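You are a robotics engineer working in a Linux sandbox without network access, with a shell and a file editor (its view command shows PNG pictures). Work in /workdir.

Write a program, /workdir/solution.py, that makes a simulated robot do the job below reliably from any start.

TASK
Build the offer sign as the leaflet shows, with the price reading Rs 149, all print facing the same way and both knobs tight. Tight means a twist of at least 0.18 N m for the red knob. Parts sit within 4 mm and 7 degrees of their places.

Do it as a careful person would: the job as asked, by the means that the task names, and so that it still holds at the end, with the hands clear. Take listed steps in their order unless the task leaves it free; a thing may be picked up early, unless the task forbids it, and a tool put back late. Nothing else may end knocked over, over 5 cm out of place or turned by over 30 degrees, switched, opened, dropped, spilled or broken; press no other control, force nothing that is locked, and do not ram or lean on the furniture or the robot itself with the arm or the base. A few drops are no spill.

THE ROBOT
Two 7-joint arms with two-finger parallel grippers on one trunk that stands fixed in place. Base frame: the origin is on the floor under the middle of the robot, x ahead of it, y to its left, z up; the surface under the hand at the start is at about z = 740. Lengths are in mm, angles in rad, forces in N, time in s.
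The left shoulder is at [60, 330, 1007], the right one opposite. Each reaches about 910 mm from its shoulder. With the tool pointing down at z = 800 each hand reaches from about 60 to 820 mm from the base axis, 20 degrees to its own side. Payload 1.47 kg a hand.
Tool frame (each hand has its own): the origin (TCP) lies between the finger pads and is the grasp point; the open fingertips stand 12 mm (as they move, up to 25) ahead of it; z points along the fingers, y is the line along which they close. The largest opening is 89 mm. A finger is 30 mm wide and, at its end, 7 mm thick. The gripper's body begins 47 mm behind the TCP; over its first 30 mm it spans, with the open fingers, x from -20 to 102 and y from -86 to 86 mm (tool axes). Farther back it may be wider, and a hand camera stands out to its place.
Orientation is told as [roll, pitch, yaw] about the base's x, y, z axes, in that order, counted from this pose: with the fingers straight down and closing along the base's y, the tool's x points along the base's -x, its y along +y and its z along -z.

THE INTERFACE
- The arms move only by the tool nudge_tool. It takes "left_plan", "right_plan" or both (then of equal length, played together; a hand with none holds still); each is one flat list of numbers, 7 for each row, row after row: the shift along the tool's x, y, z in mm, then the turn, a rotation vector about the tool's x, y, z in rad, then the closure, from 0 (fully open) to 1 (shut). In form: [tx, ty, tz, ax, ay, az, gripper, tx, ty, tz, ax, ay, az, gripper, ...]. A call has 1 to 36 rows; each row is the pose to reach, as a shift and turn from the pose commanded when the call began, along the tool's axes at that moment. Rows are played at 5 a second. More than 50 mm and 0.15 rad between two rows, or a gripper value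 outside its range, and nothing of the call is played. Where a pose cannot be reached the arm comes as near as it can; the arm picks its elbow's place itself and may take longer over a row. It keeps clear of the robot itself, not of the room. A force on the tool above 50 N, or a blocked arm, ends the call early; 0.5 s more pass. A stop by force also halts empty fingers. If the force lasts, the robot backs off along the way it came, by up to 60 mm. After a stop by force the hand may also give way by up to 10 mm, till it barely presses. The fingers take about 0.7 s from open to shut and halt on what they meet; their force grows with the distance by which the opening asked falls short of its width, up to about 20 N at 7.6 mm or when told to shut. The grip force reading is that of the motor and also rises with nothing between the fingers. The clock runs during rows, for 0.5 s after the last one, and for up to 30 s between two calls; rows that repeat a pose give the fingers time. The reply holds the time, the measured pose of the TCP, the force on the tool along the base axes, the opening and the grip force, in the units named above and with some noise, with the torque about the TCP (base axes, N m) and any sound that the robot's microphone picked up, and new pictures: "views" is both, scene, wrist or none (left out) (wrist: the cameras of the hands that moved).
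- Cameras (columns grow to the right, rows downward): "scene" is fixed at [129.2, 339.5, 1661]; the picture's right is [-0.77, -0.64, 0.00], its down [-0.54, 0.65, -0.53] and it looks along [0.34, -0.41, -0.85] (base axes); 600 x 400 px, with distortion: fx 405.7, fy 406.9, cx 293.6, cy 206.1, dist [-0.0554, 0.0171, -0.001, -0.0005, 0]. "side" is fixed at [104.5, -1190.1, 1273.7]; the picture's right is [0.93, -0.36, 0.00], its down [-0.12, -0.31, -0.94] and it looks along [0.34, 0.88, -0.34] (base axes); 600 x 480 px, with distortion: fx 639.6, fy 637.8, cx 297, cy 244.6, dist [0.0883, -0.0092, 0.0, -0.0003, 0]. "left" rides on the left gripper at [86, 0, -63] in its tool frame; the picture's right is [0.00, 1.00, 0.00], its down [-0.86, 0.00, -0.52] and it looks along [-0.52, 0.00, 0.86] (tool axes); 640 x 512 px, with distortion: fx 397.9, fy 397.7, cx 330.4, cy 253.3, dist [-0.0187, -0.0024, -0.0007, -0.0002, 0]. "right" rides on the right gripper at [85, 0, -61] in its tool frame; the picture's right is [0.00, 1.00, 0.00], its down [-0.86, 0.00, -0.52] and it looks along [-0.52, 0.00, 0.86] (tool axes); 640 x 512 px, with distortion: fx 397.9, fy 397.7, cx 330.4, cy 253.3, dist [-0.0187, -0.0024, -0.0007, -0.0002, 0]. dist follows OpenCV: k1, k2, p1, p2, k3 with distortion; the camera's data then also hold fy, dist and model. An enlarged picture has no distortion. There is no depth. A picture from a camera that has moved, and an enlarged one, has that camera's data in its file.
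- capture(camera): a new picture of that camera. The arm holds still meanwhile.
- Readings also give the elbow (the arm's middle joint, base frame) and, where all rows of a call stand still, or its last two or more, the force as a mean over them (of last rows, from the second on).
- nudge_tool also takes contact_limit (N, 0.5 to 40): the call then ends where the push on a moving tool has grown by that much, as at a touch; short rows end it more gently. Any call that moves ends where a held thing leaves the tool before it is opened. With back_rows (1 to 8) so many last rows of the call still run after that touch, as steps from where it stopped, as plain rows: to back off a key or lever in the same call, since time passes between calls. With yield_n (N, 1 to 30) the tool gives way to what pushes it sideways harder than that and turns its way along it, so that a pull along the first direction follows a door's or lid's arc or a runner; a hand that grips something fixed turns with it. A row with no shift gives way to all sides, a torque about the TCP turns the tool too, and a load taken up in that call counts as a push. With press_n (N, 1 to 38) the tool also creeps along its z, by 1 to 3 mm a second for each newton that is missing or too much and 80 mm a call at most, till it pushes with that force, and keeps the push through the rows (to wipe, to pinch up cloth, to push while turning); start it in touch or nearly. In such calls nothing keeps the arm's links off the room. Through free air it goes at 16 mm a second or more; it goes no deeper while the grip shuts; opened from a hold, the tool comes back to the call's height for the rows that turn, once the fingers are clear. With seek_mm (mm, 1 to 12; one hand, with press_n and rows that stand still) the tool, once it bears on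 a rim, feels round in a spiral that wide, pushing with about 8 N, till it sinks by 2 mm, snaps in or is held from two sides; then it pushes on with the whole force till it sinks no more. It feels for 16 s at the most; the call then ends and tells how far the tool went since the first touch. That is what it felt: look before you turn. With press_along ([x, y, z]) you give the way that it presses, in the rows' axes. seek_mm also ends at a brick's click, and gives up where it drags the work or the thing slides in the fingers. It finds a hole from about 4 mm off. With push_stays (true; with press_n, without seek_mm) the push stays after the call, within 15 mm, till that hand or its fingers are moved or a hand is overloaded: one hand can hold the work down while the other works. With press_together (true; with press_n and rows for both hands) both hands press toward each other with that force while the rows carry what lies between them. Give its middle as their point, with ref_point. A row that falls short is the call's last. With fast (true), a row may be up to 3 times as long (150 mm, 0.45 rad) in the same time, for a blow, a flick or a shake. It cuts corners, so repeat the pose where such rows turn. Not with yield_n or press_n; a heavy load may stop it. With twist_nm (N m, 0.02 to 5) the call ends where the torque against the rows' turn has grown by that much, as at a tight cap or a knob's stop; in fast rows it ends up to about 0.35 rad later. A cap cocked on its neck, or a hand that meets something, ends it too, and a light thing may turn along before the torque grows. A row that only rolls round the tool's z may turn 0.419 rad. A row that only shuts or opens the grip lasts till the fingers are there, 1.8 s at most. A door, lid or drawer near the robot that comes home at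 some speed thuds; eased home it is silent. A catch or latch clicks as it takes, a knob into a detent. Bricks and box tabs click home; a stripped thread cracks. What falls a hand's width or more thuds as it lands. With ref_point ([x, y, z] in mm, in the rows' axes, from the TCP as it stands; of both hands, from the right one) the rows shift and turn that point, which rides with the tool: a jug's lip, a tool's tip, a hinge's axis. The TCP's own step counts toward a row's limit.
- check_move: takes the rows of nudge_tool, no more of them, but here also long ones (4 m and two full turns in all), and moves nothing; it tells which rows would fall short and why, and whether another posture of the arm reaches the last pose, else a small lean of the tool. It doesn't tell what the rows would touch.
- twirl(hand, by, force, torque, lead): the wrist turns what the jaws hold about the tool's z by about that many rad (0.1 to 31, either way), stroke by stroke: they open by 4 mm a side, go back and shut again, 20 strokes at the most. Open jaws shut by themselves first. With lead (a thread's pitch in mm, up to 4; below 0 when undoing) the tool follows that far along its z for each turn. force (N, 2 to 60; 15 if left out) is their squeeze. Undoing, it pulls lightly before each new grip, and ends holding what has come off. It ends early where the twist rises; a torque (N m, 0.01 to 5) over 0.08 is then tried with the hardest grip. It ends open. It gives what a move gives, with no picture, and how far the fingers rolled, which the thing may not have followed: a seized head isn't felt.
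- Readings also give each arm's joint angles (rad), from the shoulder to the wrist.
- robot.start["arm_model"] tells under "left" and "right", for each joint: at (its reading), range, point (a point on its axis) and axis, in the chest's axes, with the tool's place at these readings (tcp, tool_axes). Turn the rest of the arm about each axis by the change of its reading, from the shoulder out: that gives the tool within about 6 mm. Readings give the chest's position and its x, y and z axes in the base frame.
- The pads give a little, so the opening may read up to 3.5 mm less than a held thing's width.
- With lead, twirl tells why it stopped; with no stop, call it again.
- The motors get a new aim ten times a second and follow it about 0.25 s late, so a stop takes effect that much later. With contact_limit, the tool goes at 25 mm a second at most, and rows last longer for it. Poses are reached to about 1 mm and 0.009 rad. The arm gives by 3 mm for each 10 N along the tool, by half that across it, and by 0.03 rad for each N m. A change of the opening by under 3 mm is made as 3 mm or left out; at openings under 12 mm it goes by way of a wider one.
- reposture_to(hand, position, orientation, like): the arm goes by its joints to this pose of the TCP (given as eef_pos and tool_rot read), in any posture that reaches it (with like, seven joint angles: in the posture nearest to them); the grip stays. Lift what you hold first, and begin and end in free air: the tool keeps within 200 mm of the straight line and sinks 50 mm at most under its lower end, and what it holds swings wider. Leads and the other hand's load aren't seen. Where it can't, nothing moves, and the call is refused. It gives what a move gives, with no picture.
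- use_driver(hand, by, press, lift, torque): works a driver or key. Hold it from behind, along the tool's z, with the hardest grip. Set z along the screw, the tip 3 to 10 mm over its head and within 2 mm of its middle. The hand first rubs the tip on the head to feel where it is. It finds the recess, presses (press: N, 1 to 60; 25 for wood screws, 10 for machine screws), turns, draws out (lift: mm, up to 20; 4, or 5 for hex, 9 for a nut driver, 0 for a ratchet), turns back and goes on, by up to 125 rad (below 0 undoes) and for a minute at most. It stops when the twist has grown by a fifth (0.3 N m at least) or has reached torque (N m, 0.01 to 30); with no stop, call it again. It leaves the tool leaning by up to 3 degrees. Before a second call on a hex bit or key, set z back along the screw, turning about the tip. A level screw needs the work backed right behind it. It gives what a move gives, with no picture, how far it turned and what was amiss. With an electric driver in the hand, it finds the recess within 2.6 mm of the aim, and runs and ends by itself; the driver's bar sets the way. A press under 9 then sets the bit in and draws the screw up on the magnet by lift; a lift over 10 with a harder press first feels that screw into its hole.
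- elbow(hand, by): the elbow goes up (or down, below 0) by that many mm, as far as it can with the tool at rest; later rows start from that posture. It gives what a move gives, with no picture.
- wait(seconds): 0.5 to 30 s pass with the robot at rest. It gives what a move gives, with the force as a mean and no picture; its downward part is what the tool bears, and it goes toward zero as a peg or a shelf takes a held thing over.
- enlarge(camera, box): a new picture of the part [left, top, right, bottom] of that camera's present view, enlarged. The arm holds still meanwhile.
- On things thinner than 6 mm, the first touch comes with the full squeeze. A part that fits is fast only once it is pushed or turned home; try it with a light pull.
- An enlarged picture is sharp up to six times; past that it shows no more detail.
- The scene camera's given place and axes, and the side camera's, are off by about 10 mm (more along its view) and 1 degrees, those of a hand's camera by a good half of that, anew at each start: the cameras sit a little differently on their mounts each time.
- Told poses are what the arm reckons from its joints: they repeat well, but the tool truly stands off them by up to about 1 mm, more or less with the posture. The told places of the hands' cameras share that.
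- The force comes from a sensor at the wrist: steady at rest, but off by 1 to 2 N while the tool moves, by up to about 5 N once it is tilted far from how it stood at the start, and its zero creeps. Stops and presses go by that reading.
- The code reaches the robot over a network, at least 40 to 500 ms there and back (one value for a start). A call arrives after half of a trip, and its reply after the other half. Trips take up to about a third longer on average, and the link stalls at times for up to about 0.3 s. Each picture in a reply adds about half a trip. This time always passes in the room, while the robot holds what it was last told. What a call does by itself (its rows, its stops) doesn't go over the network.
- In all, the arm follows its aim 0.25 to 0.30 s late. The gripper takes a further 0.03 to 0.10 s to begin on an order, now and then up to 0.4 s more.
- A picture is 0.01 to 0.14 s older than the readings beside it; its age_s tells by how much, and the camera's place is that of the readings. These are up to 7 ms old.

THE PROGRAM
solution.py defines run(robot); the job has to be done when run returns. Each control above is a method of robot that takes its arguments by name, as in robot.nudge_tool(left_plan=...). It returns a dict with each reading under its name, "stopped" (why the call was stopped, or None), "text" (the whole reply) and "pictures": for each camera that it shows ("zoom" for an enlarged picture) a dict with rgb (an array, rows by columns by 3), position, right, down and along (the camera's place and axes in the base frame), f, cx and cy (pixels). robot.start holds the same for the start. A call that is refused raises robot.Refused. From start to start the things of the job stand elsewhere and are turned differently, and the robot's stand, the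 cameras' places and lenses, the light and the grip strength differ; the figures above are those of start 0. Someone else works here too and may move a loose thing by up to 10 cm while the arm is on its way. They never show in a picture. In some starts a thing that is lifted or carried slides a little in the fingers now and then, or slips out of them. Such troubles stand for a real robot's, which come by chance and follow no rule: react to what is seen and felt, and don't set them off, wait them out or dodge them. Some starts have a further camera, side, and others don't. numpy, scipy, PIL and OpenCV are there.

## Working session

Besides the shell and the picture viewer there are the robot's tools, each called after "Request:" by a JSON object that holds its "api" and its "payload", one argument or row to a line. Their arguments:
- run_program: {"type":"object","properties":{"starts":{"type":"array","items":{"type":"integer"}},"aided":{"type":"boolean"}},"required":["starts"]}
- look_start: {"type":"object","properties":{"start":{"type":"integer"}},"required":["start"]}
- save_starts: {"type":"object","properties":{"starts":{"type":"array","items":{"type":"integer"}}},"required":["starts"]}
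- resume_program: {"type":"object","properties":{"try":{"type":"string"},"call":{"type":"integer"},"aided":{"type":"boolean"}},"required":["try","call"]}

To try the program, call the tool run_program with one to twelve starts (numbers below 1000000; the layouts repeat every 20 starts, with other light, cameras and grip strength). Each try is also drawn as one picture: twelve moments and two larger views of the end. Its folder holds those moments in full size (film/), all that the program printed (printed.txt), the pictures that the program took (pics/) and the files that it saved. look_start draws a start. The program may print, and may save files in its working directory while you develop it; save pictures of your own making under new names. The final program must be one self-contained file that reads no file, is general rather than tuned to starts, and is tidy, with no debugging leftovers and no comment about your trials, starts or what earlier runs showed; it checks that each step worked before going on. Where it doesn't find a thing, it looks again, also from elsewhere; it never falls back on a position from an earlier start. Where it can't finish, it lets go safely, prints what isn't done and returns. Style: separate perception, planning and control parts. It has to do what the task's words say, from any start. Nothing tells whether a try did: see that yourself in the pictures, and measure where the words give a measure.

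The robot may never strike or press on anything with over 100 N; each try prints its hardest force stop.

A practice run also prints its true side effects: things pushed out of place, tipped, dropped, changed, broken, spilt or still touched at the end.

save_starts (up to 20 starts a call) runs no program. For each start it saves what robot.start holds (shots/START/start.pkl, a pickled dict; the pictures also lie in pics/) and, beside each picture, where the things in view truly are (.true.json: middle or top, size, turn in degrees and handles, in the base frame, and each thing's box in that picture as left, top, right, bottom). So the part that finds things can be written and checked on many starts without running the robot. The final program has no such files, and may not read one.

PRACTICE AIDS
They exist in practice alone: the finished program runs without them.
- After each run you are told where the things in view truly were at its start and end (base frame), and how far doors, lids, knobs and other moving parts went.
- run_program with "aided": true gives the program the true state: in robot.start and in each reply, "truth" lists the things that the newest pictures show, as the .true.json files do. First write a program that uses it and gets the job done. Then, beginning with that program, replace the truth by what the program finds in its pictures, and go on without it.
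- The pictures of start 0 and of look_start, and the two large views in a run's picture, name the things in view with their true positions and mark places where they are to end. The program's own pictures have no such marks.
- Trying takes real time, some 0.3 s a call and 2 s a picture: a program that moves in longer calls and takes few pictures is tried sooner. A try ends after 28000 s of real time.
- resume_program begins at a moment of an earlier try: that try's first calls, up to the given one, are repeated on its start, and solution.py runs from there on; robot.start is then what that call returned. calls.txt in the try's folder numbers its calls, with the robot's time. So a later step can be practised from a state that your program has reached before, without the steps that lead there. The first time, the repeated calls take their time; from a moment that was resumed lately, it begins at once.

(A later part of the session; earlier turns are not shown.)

```bash
cd /workdir; cat src/g_job.py
```

```text
from f_control import *

# =============================================================================
# Control: the job
# =============================================================================

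# The leaflet's steps: the part, what it is fitted to, and where.
STEPS = [
    *(("post", "foot", (x, 0, PLATE_TOP)) for x in (-SPAN, SPAN)),
    ("price rail", "foot", (0, 0, COLLAR_TOP)),
    *((text, "price rail", (x, 0, 6)) for text, x in POCKETS.items()),
    ("top rail", "foot", (0, 0, SHOULDER)),
    *(("knob", "top rail", (x, 0, STUD_TOP - SHOULDER - 4.8)) for x in (-SPAN, SPAN)),
    ("poster", "top rail", (0, 0, RAIL_TOP - SHOULDER)),
]
# Where to try a part on its hole, in units of the hole's capture.
PECKS = [np.zeros(3)] + [radius * turn(EZ, angle) @ EY for radius, angles in (
    (1, (0, 180, 60, 240, 120, 300)), (1.9, (90, 270, 30, 210, 150, 330, 0, 180))) for angle in angles]


class Unfinished(Exception):
    """The job can't go on."""


# Besides plain setbacks, pictures that show nothing of use can upset the sums.
TROUBLES = Setback, ValueError, cv2.error


class Job:
    """Builds the sign, with one arm at work and the other out of the way."""

    def __init__(self, robot):
        readings = dict(robot.start)
        self.arms = {hand: Arm(robot, hand, readings) for hand in ("left", "right")}
        self.arm = self.arms["left"]
        self.scene = Scene()
        self.spurned = []

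    # ----- arms

    def park(self, arm):
        arm.travel(pose((330, 480 * arm.side, 1080), tool_axes(90 * arm.side)), self.scene.obstacles())
        if arm.contorted:
            arm.unwind()

    def use(self, arm):
        if arm is not self.arm or arm.contorted:
            self.park(self.arm)
        self.arm = arm

    def nearer_arm(self, place):
        return self.arms["left" if place[1] > 0 else "right"]

    def back_off(self, by=STANDOFF):
        self.arm.shift_to(self.arm.reach.drawn_in(standoff(self.arm.aim, by)), 25)

    # ----- looking

    def look_at(self, target, yaw, elevation, distance_to, leeway=75):
        """A list of the one view that comes nearest to the wish; empty if there is no place to look from."""
        arm, obstacles = self.arm, self.scene.obstacles()
        T = viewpoint(arm.reach, np.array(target, float), yaw, elevation, distance_to, obstacles, arm.cargo, leeway)
        if T is None:
            return []
        arm.travel(T, obstacles, OPEN)
        return [arm.look()]

    def look_round(self, target, distance_to):
        """Views of a place from both sides."""
        bearing = heading(target - self.arm.reach.shoulder)
        twists = (60, 300) if self.arm.twist < 180 else (300, 60)
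        return [view for twist in twists for view in self.look_at(target, bearing + twist, 62, distance_to, 30)]

    def sweep(self, ahead):
        """Views of the whole table from both hands."""
        views = []
        for arm in sorted(self.arms.values(), key=lambda arm: arm is not self.arm):
            self.use(arm)
            own = []
            for aside, yaw, distance_to in ((140, 15, 500), (320, 50, 440), (300, 305, 440)):
                own += self.look_at((ahead, aside * arm.side, TABLE), yaw * arm.side, 62, distance_to)
            if arm.camera.table_colour is None:
                arm.camera.table_colour = table_colour(own)
            views += own
        return views

    def survey(self):
        """Finds the foot, calibrates both cameras on it, and finds the parts."""
        scene, views = self.scene, []
        for arm in self.arms.values():
            arm.raise_elbow()
        self.park(self.arms["right"])
        for ahead in (590, 470, 700, 590):
            views = views[-12:] + self.sweep(ahead)
            sightings = agreeing([sighting for view in views[-6:] for sighting in foot_sightings(view)])
            if not sightings:
                continue
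            scene.foot = Body("foot", level(max(sightings, key=lambda sighting: sighting[1].support)[1].pose))
            scene.table = Table(views, scene.foot)
            for arm in sorted(self.arms.values(), key=lambda arm: arm is not self.arm):
                self.use(arm)
                close = [view for yaw, elevation in ((275, 70), (20, 55), (75, 75))
                         for view in self.look_at(scene.foot.middle, yaw * arm.side, elevation, 320)]
                own = [sighting for sighting in sightings if sighting[0].camera is arm.camera]
                own += [found for view in close for found in foot_sightings(view)]
                foot = calibrate(arm.camera, agreeing(own), [view for view in views + close if view.camera is arm.camera])
                if foot is None:
                    break
                scene.foot.pose, views = foot, views + close
            else:
                scene.table = Table(views, scene.foot)
                scene.take_stock(views)
                return
        raise Unfinished("the foot isn't to be found")

    def find_sign(self):
        """Measures the foot anew, wherever it has got to."""
        scene = self.scene
        for distance_to in (330, 440, 520):
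            views = self.look_round(scene.foot.middle, distance_to)
            if views and scene.follow_sign(views, 6):
                return
            sightings = agreeing([sighting for view in views for sighting in foot_sightings(view)])
            if sightings:
                scene.move_sign(level(sightings[-1][1].pose))
        raise Unfinished("the foot isn't to be found")

    def search(self, place):
        self.use(self.nearer_arm(place))
        views = self.look_round(np.array([*place[:2], TABLE + 20]), 400)
        if len(views) > 1:
            self.scene.take_stock(views)

    def read(self, part):
        """Looks at a block or the price rail until its front is known."""
        scene, views = self.scene, list(part.views)
        self.use(self.nearer_arm(part.middle))
        bearing = heading(part.middle - self.arm.reach.shoulder)
        if part.pose[:3, 1] @ (turn(EZ, bearing) @ EX - 2 * EZ) < 0:
            part.pose = part.pose @ HALF_TURN
        prints = scene.study(part, views)
        for aside in (0, 20, -20):
            inward = part.pose[:3, 1]
            if part.read or inward[2] > 0.6:
                break
            yaw = heading(inward) + aside if inward[2] > -0.6 else bearing + 60 * self.arm.side + 3 * aside
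            fresh = self.look_at(part.middle, yaw, 45 if inward[2] > -0.6 else 65, 280, 45)
            views += fresh
            prints = scene.study(part, views)
            if prints == [None, None] and not part.read:
                part.pose = part.pose @ HALF_TURN
            for other in scene.loose:
                if fresh and other.kind == "block" and not other.read and other is not part:
                    scene.study(other, other.views + fresh)
        if not part.read and prints != [None, ""] and part.pose[2, 2] > -0.5:
            scene.loose.remove(part)
        part.read = True

    def find(self, kind):
        """Loose parts of a kind, or else blocks that may be it; looks further afield until there is one."""
        scene = self.scene
        places = [scene.foot.middle + (0, aside, 0) for aside in (-280, 280, 0)]
        places += [(x, y) for x in (450, 700) for y in (-130, -400, 130, 400)]
        for place in [None, *places]:
            if place is not None:
                self.search(place)
            for part in sorted(scene.loose, key=lambda part: part.middle[0]):
                if family(part.kind) == family(kind) and not part.read and all(
                        other.kind != kind or not other.read for other in scene.loose):
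                    self.read(part)
            for wanted in (kind, family(kind)):
                parts = [part for part in scene.loose if part.kind == wanted and part.read]
                if parts:
                    return parts
        raise Unfinished(f"the {kind} isn't to be found")

    def lose(self, part):
        """Looks for a part that isn't where it was thought to be."""
        if part in self.scene.loose:
            self.scene.loose.remove(part)
        self.search(part.middle)

    # ----- the foot

    def draw_foot_near(self):
        """Slides the foot over the table until both hands reach both of its sockets."""
        scene, reaches = self.scene, {hand: arm.reach for hand, arm in self.arms.items()}
        for _ in range(4):
            if workable(scene.foot.pose, reaches.values(), scene.table.clutter, 682):
                return
            plan = plan_drag(scene.foot.pose, reaches, scene.room(scene.foot), scene.obstacles(scene.foot),
                             scene.table.clutter)
            if plan is None:
                return
            hand, grasp, poses = plan
            self.use(self.arms[hand])
            arm = self.arm
            arm.travel(standoff(poses[0] @ grasp.tool), scene.obstacles(), grasp.opening)
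            if scene.follow_sign([arm.look()]) and gap(scene.foot.pose, poses[0])[0] < 8:
                tools = [scene.foot.pose @ inverse(poses[0]) @ T @ grasp.tool for T in poses]
                arm.shift_to(standoff(tools[0]))
                if not arm.line(tools[0], contact_limit=6):
                    arm.set_fingers(0)
                    if abs(arm.opening - grasp.width) < 4:
                        arm.play(tools[1:], contact_limit=22)
                        scene.move_sign(level(arm.tool @ inverse(grasp.tool)))
                    arm.set_fingers(grasp.opening)
                self.back_off()
            self.find_sign()

    # ----- picking and setting down

    def line_up(self, part, grasp):
        """Brings the open fingers over a part, looks at it from there, and returns the pose in which to grasp it."""
        arm, scene = self.arm, self.scene
        views = [view for view in part.views if view.camera is arm.camera][-3:]
        if len(views) < 2:
            views += self.look_at(part.middle, attitude(grasp_pose(part, grasp))[1] + 70, 55, 260, 135)
        for _ in range(3):
            expected = grasp_pose(part, grasp)
            arm.travel(standoff(expected), scene.obstacles(), grasp.opening)
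            if not scene.follow_part(part, views + [arm.look()]):
                self.lose(part)
                raise Setback(f"the {part.kind} has moved")
            views, tool = part.views[:-1], grasp_pose(part, grasp)
            if np.all(np.less(gap(tool, expected), (5, 5))):
                break
        arm.play([*between(arm.aim, standoff(tool)), standoff(tool)])
        return tool

    def pick(self, part, grasp):
        arm, scene = self.arm, self.scene
        tool = self.line_up(part, grasp)
        self.spurned.append(tool)
        if arm.line(tool, contact_limit=6) and gap(arm.tool, tool)[0] > 4:
            raise Setback(f"the fingers met something at the {part.kind}")
        rest = arm.wrench()
        arm.set_fingers(0)
        if arm.empty or not 0.6 * grasp.width - 3 < arm.opening < 1.2 * grasp.width + 3:
            arm.set_fingers(grasp.opening)
            self.back_off()
            self.lose(part)
            raise Setback(f"the fingers didn't close on the {part.kind}")
        scene.loose.remove(part)
        grip = inverse(arm.tool) @ tool @ inverse(grasp.held)
        arm.hold(part, shifted(grip, (inverse(grasp.held)[1, 3] - grip[1, 3]) * EY), grasp.opening)
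        low, obstacles = arm.aim, scene.obstacles()
        arm.shift_to(raised(low, 18), 4)
        if (arm.wrench() - rest)[2] < -1.1:
            arm.line(low, 4, contact_limit=8)
            arm.let_go()
            scene.loose.append(part)
            raise Setback(f"the {part.kind} doesn't come free")
        self.spurned.pop()
        lifts = [height for height in range(34, 140, 15)
                 if clearance(raised(low, height), arm.opening, obstacles, arm.cargo) > 6]
        arm.shift_to(raised(low, min(lifts, default=34)), 15)
        self.check_grip(arm.look())

    def check_grip(self, view):
        """Updates how the held part sits in the fingers."""
        arm = self.arm
        pads = arm.tool @ pose((0, 0, fingertip(arm.opening) - 12))
        if arm.empty:
            raise Setback(f"the {arm.load.kind} has slipped out")
        if arm.load.kind != "poster":
            result = follow(arm.load, [view], self.scene.bodies(), pads, (1.2, 0.4, 1.2), (0.6, 2, 0.6), 5)
            if result.support > 0.35:
                arm.load.pose, arm.grip = result.pose, inverse(arm.tool) @ result.pose

    def set_down(self, host=None, seat=None):
        """Stands the held part on the bare table, as upright as it can, and if possible ready to be fitted."""
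        arm, scene, part = self.arm, self.scene, self.arm.load
        grasp, obstacles = arm.grasp, scene.obstacles()
        poses = list(itertools.islice(set_down_poses(arm.reach, part, grasp, scene.room(), obstacles), 30))
        if not poses:
            raise Unfinished(f"there is no room for the {part.kind}")
        stands = (Body(part.kind, T, part.shape) for T in poses)
        T = next((rest.pose for rest in stands if host and plan_fitting(
            arm.reach, rest, fitting_grasps(rest), host.pose @ seat, obstacles)[0] < 5), poses[0])
        arm.travel(raised(T, 45) @ grasp.held, obstacles)
        self.check_grip(arm.look())
        arm.shift_to(raised(T, 12) @ inverse(arm.grip))
        arm.line(T @ inverse(arm.grip), 4, contact_limit=4)
        arm.let_go(arm.opening + SLACK)
        arm.shift_to(standoff(arm.aim, 20), 5)
        self.back_off(40)
        scene.loose.append(part)
        views = self.look_round(part.middle, 280)
        if not (views and scene.follow_part(part, views) and part.support > 0.62
                and rests(part, scene.bodies(part), scene.table)):
            self.lose(part)

    def take_anyhow(self, part):
        """Picks up a part that can't be fitted from where it lies."""
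        obstacles, options = self.scene.obstacles(part), []
        for arm in self.arms.values():
            for cost, grasp in pick_options(arm.reach, part, self.untried(part, passing_grasps(part)), obstacles):
                rotation, drop = righted(part, grasp)
                options.append((cost - 12 * rotation[2, 2] + 0.5 * drop, arm, grasp))
        if not options:
            raise Unfinished(f"the {part.kind} can't be grasped")
        _, arm, grasp = min(options, key=lambda option: option[0])
        self.use(arm)
        self.pick(part, grasp)

    def untried(self, part, grasps):
        return [grasp for grasp in grasps if grasp and not any(
            np.all(np.less(gap(grasp_pose(part, grasp), T), (8, 10))) for T in self.spurned)]

    # ----- fitting

    def sight(self, host):
        """Measures the sign and the held part from where the hand is, and tells whether the sign shows."""
        view, scene = self.arm.look(), self.scene
        self.check_grip(view)
        if not scene.follow_sign([view]):
            return False
        if host is not scene.foot:
            result = follow(host, [view], scene.bodies(), host.centred, (1.0, 1.0, 0.2), (0.2, 0.1, 0.5), 2.5)
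            if result.support > 0.45:
                host.pose = result.pose
        return True

    def insert(self, host, seat):
        """Tries the held part on its hole, seats it and lets go; tells whether it went in."""
        arm, way = self.arm, HANDLING[self.arm.load.kind]
        tries = [0, 0]

        def tool_at(height):
            first, second = (way.capture * PECKS[count] for count in tries)
            nudge = pose((first + second) / 2, turn(EZ, np.degrees((second[1] - first[1]) / (2 * SPAN))))
            return raised(host.pose @ nudge @ seat, height) @ inverse(arm.grip)

        arm.travel(tool_at(way.clear), self.scene.obstacles())
        if not self.sight(host):
            self.find_sign()
            arm.travel(tool_at(way.clear), self.scene.obstacles())
            self.sight(host)
        if way.clear > way.entry + 20:
            arm.shift_to(tool_at(way.clear))
            if arm.line(tool_at(way.entry + 10), contact_limit=5):
                raise Setback(f"the {arm.load.kind} met something on its way down")
            self.sight(host)
        while max(tries) < len(PECKS):
            arm.shift_to(tool_at(way.entry + 6))
            rest = arm.wrench()
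            arm.line(tool_at(way.entry - 4.2), 4)
            push = arm.wrench() - rest
            if push[2] < 1.8 and np.linalg.norm(push[3:]) < 0.2:
                if way.entry > 5:
                    arm.line(tool_at(0.3), 10, contact_limit=8)
                if arm.tool[2, 3] < tool_at(4.5)[2, 3]:
                    arm.let_go()
                    return True
                push = np.r_[EZ, 0, 0, 0]
            along = (arm.tool[:3, 3] + np.cross(EZ, push[3:]) / max(push[2], 1) * 1000 - arm.load.middle) @ host.pose[:3, 0]
            ends = [along < 45, along > -45] if "rail" in arm.load.kind else [True, True]
            arm.line(raised(arm.aim, tool_at(way.entry + 10)[2, 3] - arm.aim[2, 3]), 10)
            tries = [count + missed for count, missed in zip(tries, ends)]
            self.sight(host)
        return False

    def confirm(self, part):
        """Checks from two sides that a part sits where it should, and counts it to the sign if so."""
        arm, scene, way = self.arm, self.scene, HANDLING[part.kind]
        scene.fitted.append(part)
        self.back_off(max(STANDOFF, way.clear if part.kind == "price rail" else 0))
        views = [arm.look()]
        views += self.look_at(part.middle, attitude(arm.aim)[1] + (70 if arm.twist < 180 else -70), 52, 260, 135)
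        scene.follow_sign(views)
        result = follow(part, views, scene.bodies(), part.centred, 1.5, (1.5, 1, 1) if "rail" in part.kind else 2)
        seen = Body(part.kind, result.pose, part.shape)
        if result.support > 0.4 and np.linalg.norm(seen.middle - part.middle) < 4 and lean(seen.pose) < 6:
            if "rail" in part.kind:
                part.pose = level(seen.pose, part.pose[2, 3])
            return
        scene.fitted.remove(part)
        if result.support > 0.55:
            part.pose, part.views = result.pose, views
            scene.loose.append(part)
        else:
            self.lose(part)
        raise Setback(f"the {part.kind} isn't seated")

    def tighten(self, knob, rail):
        """Runs a knob down in quick strokes, and draws it tight in small steps."""
        plans = [(*plan_strokes(arm.reach, knob, rail, self.scene.obstacles(knob, rail)), arm) for arm in self.arms.values()]
        _, tool_at, arm = min(plans, key=lambda plan: plan[0] + 2 * (plan[2] is not self.arm))
        self.use(arm)

        def arc(end):
            start = wrap(heading(arm.aim[:3, 1]) - heading(tool_at(0)[:3, 1]))
            return [tool_at(angle) for angle in np.linspace(start, end, int(abs(end - start) / 8.2) + 2)[1:]]

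        def torque():
            push = arm.wrench() - rest
            return push[5] + np.cross(arm.tool[:3, 3] - knob.middle, push[:3])[2] / 1000

        def take_hold():
            rows = [arm.aim, *arc(STROKE), tool_at(STROKE), tool_at(STROKE)]
            arm.play(rows, [1 - 34 / OPEN] * (len(rows) - 1) + [1.0])
            if not 22 < arm.opening < 31:
                raise Setback("the knob isn't between the fingers")

        def draw_tight():
            peak = 0
            for angle in np.arange(STROKE - 3, -STROKE - 1, -3):
                arm.play([tool_at(angle)])
                now = torque()
                peak = max(peak, now)
                if now > 0.26 or peak > 0.2 and now < peak - 0.03:
                    break
            return peak

        arm.travel(raised(tool_at(0), 30), self.scene.obstacles(), 38)
        if arm.line(tool_at(0), contact_limit=6):
            raise Setback("the fingers met something at the knob")
        rest, snug, peaks = arm.wrench(), False, [0]
        for _ in range(45):
            take_hold()
            if snug:
                peaks.append(draw_tight())
                snug = peaks[-1] > 0.09
            else:
                snug = arm.play(arc(-STROKE), twist_nm=0.12) or torque() > 0.09
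            if peaks[-1] > 0.22 or sum(peak > 0.15 for peak in peaks) > 2:
                break
        arm.set_fingers(36)
        self.back_off()
        if peaks[-1] < 0.19:
            raise Setback("the knob doesn't tighten")
        knob.pose = pose((*knob.pose[:2, 3], TABLE + RAIL_TOP), knob.pose[:3, :3])

    def recover(self):
        """Gets the working hand clear after a setback."""
        arm, part = self.arm, self.arm.load
        arm.call("wait", seconds=1)
        if part and arm.empty:
            arm.let_go()
            self.lose(part)
        elif part:
            self.back_off(30)
        else:
            arm.set_fingers(max(arm.opening, min(arm.opening + 12, 50)))
            self.back_off(40)

    def fetch(self, kind, goal):
        """Picks up a part of a kind, if possible so that it can be seated at the goal."""
        parts, plans = self.find(kind), []
        for part, arm in itertools.product(parts, self.arms.values()):
            if part.kind == kind:
                cost, grasp = plan_fitting(arm.reach, part, self.untried(part, fitting_grasps(part)), goal,
                                           self.scene.obstacles(part))
                plans.append((cost + 0.5 * (arm is not self.nearer_arm(part.middle)), arm, part, grasp))
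        _, arm, part, grasp = min(plans, key=lambda plan: plan[0], default=[None] * 4)
        if grasp:
            self.use(arm)
            self.pick(part, grasp)
        else:
            self.take_anyhow(parts[0])

    def install(self, kind, host_kind, place):
        scene, seat = self.scene, pose(place)
        host = next(body for body in [scene.foot, *scene.fitted] if body.kind == host_kind)
        if not self.arm.load:
            self.fetch(kind, host.pose @ seat)
        part = self.arm.load
        cost, yaw = plan_seating(self.arm.reach, part, self.arm.grasp, host.pose @ seat, scene.obstacles())
        if part.kind != kind or cost == np.inf:
            self.set_down(host, seat)
            return False
        if self.insert(host, seat @ pose(rotation=turn(EZ, yaw))):
            part.pose = host.pose @ seat
            self.confirm(part)
            return True
        self.back_off(HANDLING[kind].clear)
        if kind != "poster":
            self.set_down(host, seat)
        return False

    def tighten_last(self):
        self.tighten(self.scene.fitted[-1], next(body for body in self.scene.fitted if body.kind == "top rail"))

    def inspect(self):
        """Looks the finished sign over from both sides."""
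        views = self.look_round(self.scene.foot.middle + 80 * EZ, 340)
        if not (views and self.scene.follow_sign(views)):
            self.find_sign()
            return False
        missing = [part.kind for part in self.scene.fitted if self.scene.is_gone(part, views)]
        if missing:
            raise Unfinished(f"the sign lacks the {' and the '.join(missing)}")
        return True

    def withdraw(self):
        """Puts down whatever is held, and takes the hand away."""
        arm = self.arm
        with suppress(*TROUBLES, Unfinished):
            if arm.load:
                self.recover()
            if arm.load:
                self.set_down()
        with suppress(*TROUBLES):
            if arm.load:
                arm.line(raised(arm.aim, TABLE - arm.load.bottom), contact_limit=4)
                arm.let_go()
                self.back_off()
        with suppress(*TROUBLES, Unfinished):
            self.persist(self.park, self.arm)

    def persist(self, action, *arguments):
        """Repeats an action until it says that it is done."""
        reason, setback = "nothing came of it", False
        for _ in range(10):
            try:
                if setback:
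                    self.recover()
                setback = False
                if action(*arguments) is not False:
                    return
            except TROUBLES as trouble:
                reason, setback = str(trouble), True
        raise Unfinished(reason)

    def build(self):
        """Does the job, and returns a report."""
        tasks = [("find the parts", self.survey), ("draw the foot near", self.draw_foot_near)]
        for step in STEPS:
            tasks.append((f"fit the {step[0]}", self.install, *step))
            if step[0] == "knob":
                tasks.append(("tighten the knob", self.tighten_last))
        tasks.append(("check the sign", self.inspect))
        report = "The sign is built."
        for number, (_, *action) in enumerate(tasks):
            try:
                self.persist(*action)
            except Unfinished as reason:
                report = f"Stopped, as {reason}. Not done: {', '.join(task[0] for task in tasks[number:])}."
                break
        self.withdraw()
        return report


def run(robot):
    print(Job(robot).build())
```

```bash
cd /workdir; cat src/f_control.py; cat src/e_plan.py
```

```text
from e_plan import *

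# =============================================================================
# Control: one arm
# =============================================================================


class Setback(Exception):
    """A step didn't go as planned."""


class Arm:
    """One arm with its gripper and camera, and the part that it holds."""

    def __init__(self, robot, hand, readings):
        self.robot, self.hand, self.readings = robot, hand, readings
        self.side = 1 if hand == "left" else -1
        shoulder = np.array(readings["arm_model"][hand]["point"][0]) @ np.array(readings["chest axes"])
        self.reach = Reach(readings["chest position"] + shoulder)
        self.camera = Camera(readings["pictures"][hand], self.tool)
        self.aim, self.closure = self.tool, 0.0
        self.load = self.grip = self.release = None

    def reading(self, name):
        return np.array(self.readings[f"{self.hand}_{name}"])

    @property
    def tool(self):
        return pose(self.reading("eef_pos"), Rotation.from_euler("xyz", self.reading("tool_rot")).as_matrix() @ TOOL_DOWN)

    @property
    def opening(self):
        return float(np.clip(self.reading("gripper_width"), 0, OPEN))

    @property
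    def empty(self):
        return self.opening < 0.3

    @property
    def twist(self):
        return 180 + self.side * np.degrees(self.reading("joint angles")[6])

    @property
    def cargo(self):
        return self.load and (self.load.shape, self.grip)

    @property
    def grasp(self):
        return Grasp(inverse(self.grip), inverse(self.grip), self.opening, self.release)

    def call(self, control, **arguments):
        try:
            reply = getattr(self.robot, control)(**arguments)
        except self.robot.Refused as refusal:
            raise Setback(f"{control} was refused: {refusal}") from refusal
        self.readings.update(reply)
        return reply

    def play(self, poses, closures=None, **options):
        """Plays poses as rows, and returns why the arm stopped early, or None."""
        closures = closures or [self.closure] * len(poses)
        for first in range(0, len(poses), 18):
            batch = list(zip(poses, closures))[first:first + 18]
            rows = [np.r_[difference(inverse(self.aim) @ T, np.eye(4)), closure] for T, closure in batch]
            reply = self.call("nudge_tool", **{f"{self.hand}_plan": np.ravel(rows).tolist()}, **options)
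            self.aim, self.closure = batch[-1]
            stopped = reply["stopped"] or ("out of reach" if "out of reach" in reply["text"] else None)
            if stopped:
                self.aim = self.tool
            if self.load:
                self.load.pose = self.tool @ self.grip
            if stopped:
                return stopped
        return None

    def line(self, goal, step=ROW_SHIFT, **options):
        return self.play([*between(self.aim, goal, step), goal], **options)

    def glide(self, poses):
        """Plays poses through free air, and learns how the arm comes to rest off its aim."""
        stopped = self.play(poses)
        if stopped:
            raise Setback(f"the {self.hand} arm stopped: {stopped}")
        self.aim = stepped(self.aim, 0.4 * difference(self.tool, self.aim))

    def shift_to(self, goal, step=ROW_SHIFT):
        self.glide([*between(self.aim, goal, step), goal])

    def travel(self, goal, obstacles, opening=None):
        """Goes to a pose by a clear route; empty fingers take the opening on the way."""
        if self.load or opening is None:
            opening = self.opening
        poses = route(self.reach, self.aim, self.twist, goal, max(opening, self.opening), obstacles, self.cargo)
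        if poses is None:
            raise Setback(f"there is no clear way for the {self.hand} hand")
        if not self.load:
            self.closure = 1 - opening / OPEN
        self.glide(poses or [goal])

    def set_fingers(self, opening):
        self.play([self.aim], [1 - opening / OPEN])

    def hold(self, part, grip, release):
        self.load, self.grip, self.release = part, grip, release

    def let_go(self, opening=None):
        self.load = None
        self.set_fingers(opening or self.release)

    def wrench(self):
        """The mean force and torque on the resting tool."""
        self.call("wait", seconds=0.5)
        return np.r_[self.reading("wrist_force"), self.reading("wrist_torque")]

    def look(self):
        self.call("wait", seconds=0.5)
        picture = self.call("capture", camera=self.hand)["pictures"][self.hand]
        return View(picture, self.camera, self.tool, self.opening, self.load)

    def raise_elbow(self):
        self.call("elbow", hand=self.hand, by=150)
        self.aim = self.tool

    @property
    def contorted(self):
        return np.abs(self.reading("joint angles")[[2, 4]]).max() > 1.3

    def unwind(self):
        """Takes the plain elbow-up posture at the present pose."""
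        joints = self.reading("joint angles")
        like = [-np.radians(heading(self.reach.wrist(self.tool))), 0, 0, joints[3], 0, 1.4, joints[6]]
        try:
            self.call("reposture_to", hand=self.hand, position=self.reading("eef_pos").tolist(),
                      orientation=self.reading("tool_rot").tolist(), like=[float(angle) for angle in like])
        except Setback:
            self.raise_elbow()
        self.aim = self.tool
from d_find import *

# =============================================================================
# Planning: reach, clearance and routes
# =============================================================================

OPEN = 88.7
ROW_SHIFT, ROW_TURN = 48, 0.145


def tool_axes(yaw, pitch=0):
    return turn(EZ, yaw) @ turn(EY, pitch) @ TOOL_DOWN


def attitude(T):
    """A tool's lean from straight down as a rotation vector, and its yaw."""
    axis = np.cross(-EZ, T[:3, 2])
    swing = unit(axis) * np.arctan2(np.linalg.norm(axis), -T[2, 2])
    return swing, heading(-Rotation.from_rotvec(-swing).apply(T[:3, 0]))


def between(start, end, shift=ROW_SHIFT, angle=ROW_TURN):
    """Rows from one pose straight to another."""
    step = difference(end, start)
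    count = int(np.ceil(max(np.linalg.norm(step[:3]) / shift, np.linalg.norm(step[3:]) / angle, 1)))
    return [stepped(start, step * k / count) for k in range(1, count + 1)]


class Reach:
    """What one arm can reach, reckoned from where its wrist has to be."""

    def __init__(self, shoulder):
        self.shoulder = shoulder

    def wrist(self, T):
        return T[:3, 3] - 246.7 * T[:3, 2] - self.shoulder

    def stretch(self, T):
        wrist, along = self.wrist(T), T[:3, 2]
        return np.linalg.norm(wrist - 76 * unit(wrist - along * (wrist @ along)))

    def twist(self, T):
        """The tool's yaw against the arm, from 0 to 360 degrees; the last joint's stop lies at both ends."""
        return (attitude(T)[1] - heading(self.wrist(T))) % 360

    def strain(self, T):
        """0 for an easy pose, 1 or more for one out of reach."""
        return max(0, (self.stretch(T) - 560) / 80, (abs(self.twist(T) - 180) - 110) / 45,
                   (240 - np.linalg.norm(self.wrist(T)[:2])) / 90)

    def drawn_in(self, T):
        inward = unit(-self.wrist(T) * (1, 1, 0))
        while self.stretch(T) > 630 and self.wrist(T) @ inward < 0:
            T = shifted(T, 5 * inward)
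        return T


def clearance(T, opening, obstacles, load=None, floor=TABLE):
    """The room round a hand and its load, which is a shape and its pose in the tool frame; 40 mm at most."""
    least = 40
    for frame, boxes in [(T, hand_boxes(opening))] + ([(T @ load[1], load[0].boxes)] if load else []):
        corners = apply(frame, box_corners(boxes).reshape(-1, 3))
        near = obstacles[((obstacles > corners.min(axis=0) - 40) & (obstacles < corners.max(axis=0) + 40)).all(axis=1)]
        least = min(least, distance(apply(inverse(frame), near), boxes), corners[:, 2].min() - floor)
    return least


def route(reach, start, twist, goal, opening, obstacles, load):
    """Rows through free air to a goal, over or round what is in the way, or None."""
    (swing, yaw), (last_swing, last_yaw) = attitude(start), attitude(goal)
    sweep = reach.twist(goal) - twist - wrap(reach.twist(start) - twist)
    sweep += wrap(last_yaw - yaw - sweep)
    angle = np.radians(abs(sweep)) + np.linalg.norm(last_swing - swing)

    def at(position, share):
        lean_now = Rotation.from_rotvec(swing + share * (last_swing - swing)).as_matrix()
        return pose(position, lean_now @ tool_axes(yaw + share * sweep))

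    def rows(stops, fineness):
        for (a, done), (b, share) in zip(stops, stops[1:]):
            count = int(np.ceil(fineness * max(np.linalg.norm(b - a) / ROW_SHIFT, (share - done) * angle / ROW_TURN)))
            yield from (at(a + (b - a) * k / count, done + (share - done) * k / count) for k in range(1, count + 1))
            if count and share in (0, 1):
                yield at(b, share)

    def room(T):
        return clearance(T, opening, obstacles, load, TABLE + 35)

    ends = [(T[:3, 3], room(T)) for T in (start, goal)]

    def passable(T):
        needed = min(20, *(least - 2 + 0.15 * np.linalg.norm(T[:3, 3] - place) for place, least in ends))
        return reach.stretch(T) < 644 and room(T) > needed

    first, last = start[:3, 3], goal[:3, 3]
    ways = [[(first, 0), (last, 1)]]
    for height in np.arange(max(first[2], last[2]), 1200, 35):
        for bend in (0, -130, 130):
            places = (first, 0), ((first + last) / 2 + bend * EX, 0.5), (last, 1)
            high = [(reach.drawn_in(at((*place[:2], height), share))[:3, 3], share) for place, share in places]
            ways.append([(first, 0), *high, (last, 1)])
    return next((list(rows(way, 1)) for way in ways if all(map(passable, rows(way, 2)))), None)


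def looking_at(target, yaw, elevation, distance_to):
    """The tool pose from which a hand's camera has the target in the middle of its picture."""
    axes = tool_axes(yaw, elevation - 58.9)
    return pose(target - axes @ ((86, 0, -62) + distance_to * np.array([-0.517, 0, 0.856])), axes)


def viewpoint(reach, target, yaw, elevation, distance_to, obstacles, load=None, leeway=75):
    """A pose to look from that is as near the wish as reach and room allow, or None."""
    options = []
    for aside, tilt, further in itertools.product(range(-leeway, leeway + 1, 15), (0, -10, 10, -20), (0, 50, 110)):
        wish = looking_at(target, yaw + aside, elevation + tilt, distance_to + further)
        T = reach.drawn_in(wish)
        off, strain = gap(T, wish)[0] / distance_to, reach.strain(T)
        if strain < 0.9 and off < 0.3 and elevation + tilt > 30:
            options.append((abs(aside) / 30 + abs(tilt) / 12 + further / 70 + 6 * off + strain ** 2, T))
    options.sort(key=lambda option: option[0])
    return next((T for _, T in options if clearance(T, OPEN, obstacles, load, TABLE + 30) > 25), None)


# =============================================================================
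# Planning: grasps
# =============================================================================

STANDOFF = 55
SLACK = 8
STROKE = 36
PAD = lattice((-13.5, 0, -22.5), (13.5, 0, -1.5), 3)


@dataclass
class Handling:
    """How a kind of part is held, and how it goes in."""
    width: float        # between the fingers
    opening: float      # to come and go with
    spots: list         # where the middle of the pads may be, as (x, z)
    floor: float        # the fingers stay above this z
    pitches: tuple
    entry: float        # how far above its seat it meets its hole
    clear: float        # how far above its seat it is clear of everything
    capture: float      # how far off it still finds its hole


BLOCK = Handling(20, 44, [(0, 53)], 25, (0, 15, 30, 45), 10, 78, 1.3)
HANDLING = {
    "post": Handling(12, 40, [(0, 112), (0, 88)], 62, (0, 20, 45), 22, 36, 2.0),
    "price rail": Handling(26, 46, [(25, 15), (-25, 15), (0, 15), (45, 15), (-45, 15)], 3, (0, 15, 30), 80.4, 114, 1.6),
    "top rail": Handling(10, 30, [(0, 24), (30, 24), (-30, 24)], 12, (0, 15, 30), 21, 34, 1.8),
    "knob": Handling(26.7, 45, [(0, 19)], 3, (0, 22), 4.8, 18, 1.5),
    "poster": Handling(1.2, 24, [(0, 60), (-30, 60), (30, 60)], 35, (0, 15, 30), 16, 30, 1.5),
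    **dict.fromkeys(["block", *BLOCK_WIDTHS], BLOCK),
}


@dataclass(eq=False)
class Grasp:
    """The tool in a part's frame as the fingers come, and once they have squared the part up."""
    tool: np.ndarray
    held: np.ndarray
    width: float
    opening: float
    cost: float = 0.0


def approach(T):
    """The most downward way in which open fingers can pass a part."""
    return unit(T[2, 1] * T[:3, 1] - EZ)


def grasp_pose(part, grasp):
    """Where the tool takes a part. The poster is stood upright in its slot, or it would bind there."""
    if part.kind == "poster" and lean(part.pose) < 10:
        return level(part.centred, part.pose[2, 3]) @ grasp.tool
    return part.pose @ grasp.tool


def standoff(T, by=STANDOFF):
    return shifted(T, -by * approach(T))


def grasp_at(part, spot, axes, width, opening, cost, floor=-np.inf, skew=np.eye(3)):
    """A grasp with the pads on a spot, drawn back until the fingers clear the ground; None if too little is held."""
    held, skew = pose(spot + (12 - fingertip(width)) * axes[:, 2], axes), pose(spot - skew @ spot, skew)
    corners = box_corners(finger_boxes(opening)).reshape(-1, 3) + (0, 0, fingertip(width) - fingertip(opening))
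    for _ in range(30):
        if (apply(held, corners)[:, 2].min() > floor - 0.1
                and apply(part.pose @ skew @ held, corners)[:, 2].min() > part.bottom + 2.4):
            break
        held = shifted(held, -axes[:, 2])
    pads = apply(held, PAD + (0, 0, fingertip(width)))[:, None]
    area = 9 * ((pads > part.shape.boxes[:, 0]) & (pads < part.shape.boxes[:, 1])).all(axis=2).any(axis=1).sum()
    return Grasp(skew @ held, held, width, opening, cost + 300 / area) if area >= 60 else None


def fitting_grasps(part):
    """The grasps with which a part can be put into the sign."""
    way = HANDLING[part.kind]
    yaws = np.arange(0, 360, 360 / max(2, part.shape.symmetry))
    pitches = sorted({sign * pitch for pitch in way.pitches for sign in (1, -1)})
    for (rank, (x, z)), yaw, pitch in itertools.product(enumerate(way.spots), yaws, pitches):
        axes = tool_axes(yaw, pitch)
        if (part.pose[:3, :3] @ axes)[2, 2] < -np.cos(np.radians(53)):
            yield grasp_at(part, np.array([x, 0, z]), axes, way.width, way.opening, 0.3 * rank + abs(pitch) / 10, way.floor)


def passing_grasps(part):
    """Grasps by which a part can be lifted however it lies: square on two faces, or eased toward level fingers."""
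    rotation, corners = part.pose[:3, :3], part.shape.corners
    across = [turn(EZ, 36 * k) @ EY for k in range(5)] if part.kind == "knob" else np.eye(3)
    for axis, sign, pitch in itertools.product(across, (1, -1), (0, 22, -22, 45, -45)):
        closing, extent = sign * rotation @ axis, corners @ axis
        slope, width = np.degrees(np.arcsin(np.clip(closing[2], -1, 1))), np.ptp(extent)
        frame = rotation.T @ turn(EZ, heading(closing) - 90)
        axes = frame @ turn(EX, slope) @ turn(EY, pitch) @ TOOL_DOWN
        spots = [part.shape.middle + axis * ((extent.max() + extent.min()) / 2 - part.shape.middle @ axis)]
        if "rail" in part.kind:
            spots.append(spots[0] + axes[:, 2] * (((corners - spots[0]) @ axes[:, 2]).min() - 1) * (pitch == 0))
            spots = [spot + offset * EX for spot in spots for offset in (0, 35, -35)]
        for spot, ease in itertools.product(spots, (0, np.clip(slope, -20, 20))):
            if width < 56 and abs(slope - ease) < 46:
                cost = abs(pitch) / 20 + abs(spot[0]) / 30 + abs(ease) / 20
                yield grasp_at(part, spot, axes, width, width + 18, cost, skew=turn(frame[:, 0], -ease))


def pose_cost(reach, T, opening, obstacles, rise, floor=TABLE):
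    """How awkward a pose and the one above it are; infinite if they can't be taken."""
    strain = max(reach.strain(T), reach.strain(standoff(T, rise)))
    room = clearance(T, opening, obstacles, None, floor) if strain < 1 else 0
    if room < 1 or clearance(standoff(T, 30), opening, obstacles) < 1:
        return np.inf
    return 3 * strain ** 4 + 4 * ramp(-room, -8, -1)


def pick_options(reach, part, grasps, obstacles):
    """The grasps that a hand can take, with their costs, the best first."""
    options = [(grasp.cost + pose_cost(reach, grasp_pose(part, grasp), grasp.opening, obstacles, STANDOFF), grasp)
               for grasp in grasps if grasp]
    return sorted((option for option in options if option[0] < np.inf), key=lambda option: option[0])


def plan_seating(reach, part, grasp, goal, obstacles):
    """The cost and the turn about the seat's axis of the best way to seat a part that is held so."""
    if grasp.held[2, 2] > -np.cos(np.radians(53)):
        return np.inf, 0
    return min((pose_cost(reach, goal @ pose(rotation=turn(EZ, yaw)) @ grasp.held, grasp.opening, obstacles,
                          HANDLING[part.kind].clear), yaw) for yaw in np.arange(0, 360, 360 / part.shape.symmetry))


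def plan_fitting(reach, part, grasps, goal, obstacles):
    """The cost and grasp of the best way to pick a part up and seat it; infinite and None if there is none."""
    best = np.inf, None
    for cost, grasp in pick_options(reach, part, grasps, obstacles):
        if cost > best[0]:
            break
        best = min(best, (cost + plan_seating(reach, part, grasp, goal, obstacles)[0], grasp), key=lambda plan: plan[0])
    return best


def righted(part, grasp):
    """The most upright attitude in which a hand can set a part down, and the height from which it has to let go."""
    rotation = part.pose[:3, :3]
    tool = rotation @ grasp.held[:3, :3]
    options = [Rotation.align_vectors([EZ], [rotation[:, 2]])[0].as_matrix(), np.eye(3)]
    options += [turn(tool[:, 1], angle) for angle in (90, -90)] + [turn(tool[:, 0], angle) for angle in (45, -45)]
    options = [option @ rotation for option in options if (option @ tool)[2, 2] < -np.cos(np.radians(53))]
    best = max(options, key=lambda option: option[2, 2], default=rotation)
    fingers = apply(grasp.held, box_corners(finger_boxes(grasp.width + SLACK)).reshape(-1, 3))
    return best, max(0.5, 2.5 + (part.shape.corners @ best[2]).min() - (fingers @ best[2]).min())


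def set_down_poses(reach, part, grasp, room, obstacles):
    """Poses on the bare table at which a held part can be let go, the nearest first."""
    rotation, drop = righted(part, grasp)
    places, rooms = GRID[::8, ::8].reshape(-1, 2), room[::8, ::8].ravel()
    order = np.argsort(np.linalg.norm(places - part.middle[:2], axis=1) - 3 * np.minimum(rooms, 70))
    for margin, limit in ((40, 2.5), (22, 4.5), (8, 8)):
        for place in places[order][rooms[order] > margin][:400]:
            for yaw in range(0, 360, 15):
                T = resting(part.shape, turn(EZ, yaw) @ rotation, place, TABLE + drop)
                if (map_values(room, apply(T, part.shape.core)).min() > margin and pose_cost(
                        reach, T @ grasp.held, grasp.width + SLACK, obstacles, STANDOFF, TABLE - 8) < limit - 1):
                    yield T


def plan_strokes(reach, knob, rail, obstacles):
    """The cost of the best way to turn a knob, and a function that gives the tool's pose at each angle of a stroke.

    The fingers stand a little outside the knob's middle, so as to pass the ridge, and may lean to reach further.
    """
    outward = np.sign((knob.middle - rail.middle) @ rail.pose[:3, 0]) * rail.pose[:3, 0]
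    axis = pose((*knob.pose[:2, 3], TABLE), turn(EZ, heading(outward)))

    def strokes(yaw, pitch):
        tips = pose((8, 0, max(165.5, 160 + 16 * np.sin(np.radians(pitch)))), turn(EY, -pitch) @ tool_axes(yaw))
        return lambda angle: axis @ pose(rotation=turn(EZ, angle)) @ tips @ pose((0, 0, -fingertip(27)))

    def awkwardness(yaw, pitch):
        tools = [strokes(yaw, pitch)(angle) for angle in (-STROKE, 0, STROKE)]
        strain = max(reach.strain(T) for T in [*tools, raised(tools[1], 30)])
        return (3 * strain ** 4 + pitch / 10 - sum(min(clearance(T, 34, obstacles), 6) for T in tools)
                + 100 * (strain > 1 or np.ptp([reach.twist(T) for T in tools]) > 180))

    cost, *way = min((awkwardness(*way), *way) for way in itertools.product((0, 180), (0, 14, 27)))
    return cost, strokes(*way)


# =============================================================================
# Planning: drawing the foot near
# =============================================================================

AXLE = 60


def sockets(foot):
    return apply(foot, [(-SPAN, 0, 0), (SPAN, 0, 0)])


def workable(foot, reaches, clutter, limit):
    """Whether both hands reach both sockets, with room to work."""
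    far = max(np.linalg.norm((place - reach.shoulder)[:2]) for place in sockets(foot) for reach in reaches)
    return far < limit and all(clearance(foot @ pose((x, 0, height), tool_axes(yaw)), 45, clutter) > 10
                               for x, height in ((-60, 140), (60, 140), (-108, 190), (108, 190)) for yaw in (0, 180))


def trailed(foot, end, first, run, second):
    """The foot's poses when it is led by one socket: it swings about a point near its other end like a trailer."""
    axle = pose((-end * AXLE, 0, 0))
    poses = [foot @ axle]
    for step in (pose(rotation=turn(EZ, first)), pose((run, 0, 0)), pose(rotation=turn(EZ, second))):
        poses += between(poses[-1], poses[-1] @ step, 10, 0.06)
    return [T @ inverse(axle) for T in poses]


def drag_options(foot, end, room, reaches):
    """Swing, run and swing that keep the foot on the bare table, with costs that favour an easy reach."""
    swings, runs = np.arange(-96, 97, 6), np.arange(-220, 221, 10)
    first, run, second = np.meshgrid(swings, runs, swings, indexing="ij")
    way = np.exp(1j * np.radians(heading(foot[:3, 0]) + first))
    axle = complex(*apply(foot, (-end * AXLE, 0, 0))[:2]) + run * way
    way = way * np.exp(1j * np.radians(second))
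    rim = lattice((-125, -50), (125, 50), 25)
    rim = rim[(np.abs(rim) == (125, 50)).any(axis=1)] @ (1, 1j) + end * AXLE
    spots = axle[..., None] + way[..., None] * rim
    margin = map_values(room, np.stack([spots.real, spots.imag], axis=-1)).min(axis=-1)
    i, j = len(swings) // 2, len(runs) // 2
    free = margin >= min(8, margin[i, j, i])

    def unbroken(passable, middle, axis):
        halves = np.split(passable, [middle], axis)
        before = np.flip(np.logical_and.accumulate(np.flip(halves[0], axis), axis), axis)
        return np.concatenate([before, np.logical_and.accumulate(halves[1], axis)], axis)

    free = unbroken(free[:, j:j + 1, i:i + 1], i, 0) & unbroken(free[:, :, i:i + 1], j, 1) & unbroken(free, i, 2)
    far = np.max([np.abs(axle + way * (end * AXLE + x) - complex(*reach.shoulder[:2]))
                  for x in (-SPAN, SPAN) for reach in reaches], axis=0)
    cost = 6 * np.maximum(far, 660) + 1.5 * (np.abs(first) + np.abs(second)) + 0.5 * np.abs(run) - 6 * np.minimum(margin, 25)
    return [(value, end, *moves) for value, *moves in zip(cost[free], first[free], run[free], second[free])]


def plan_drag(foot, reaches, room, obstacles, clutter):
    """The hand, its grasp on a socket and the foot's poses that bring the foot within easy reach, or None."""
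    options = sorted(option for end in (1, -1) for option in drag_options(foot, end, room, reaches.values()))
    for _, end, *moves in options[:3000]:
        poses = trailed(foot, end, *moves)
        if not workable(poses[-1], reaches.values(), clutter, np.inf):
            continue
        for yaw, (hand, reach) in itertools.product((0, 180, 90, 270), reaches.items()):
            tool = pose((end * SPAN, 0, PLATE_TOP + 4 + fingertip(22.8)), tool_axes(yaw))
            grasp = Grasp(tool, tool, 22.8, 45)
            tools = [T @ grasp.tool for T in [*poses[::3], poses[-1]]]
            if (np.ptp([reach.twist(T) for T in tools]) < 200
                    and all(pose_cost(reach, T, grasp.opening, obstacles, STANDOFF) < 2.5 for T in tools)):
                return hand, grasp, poses
    return None
```

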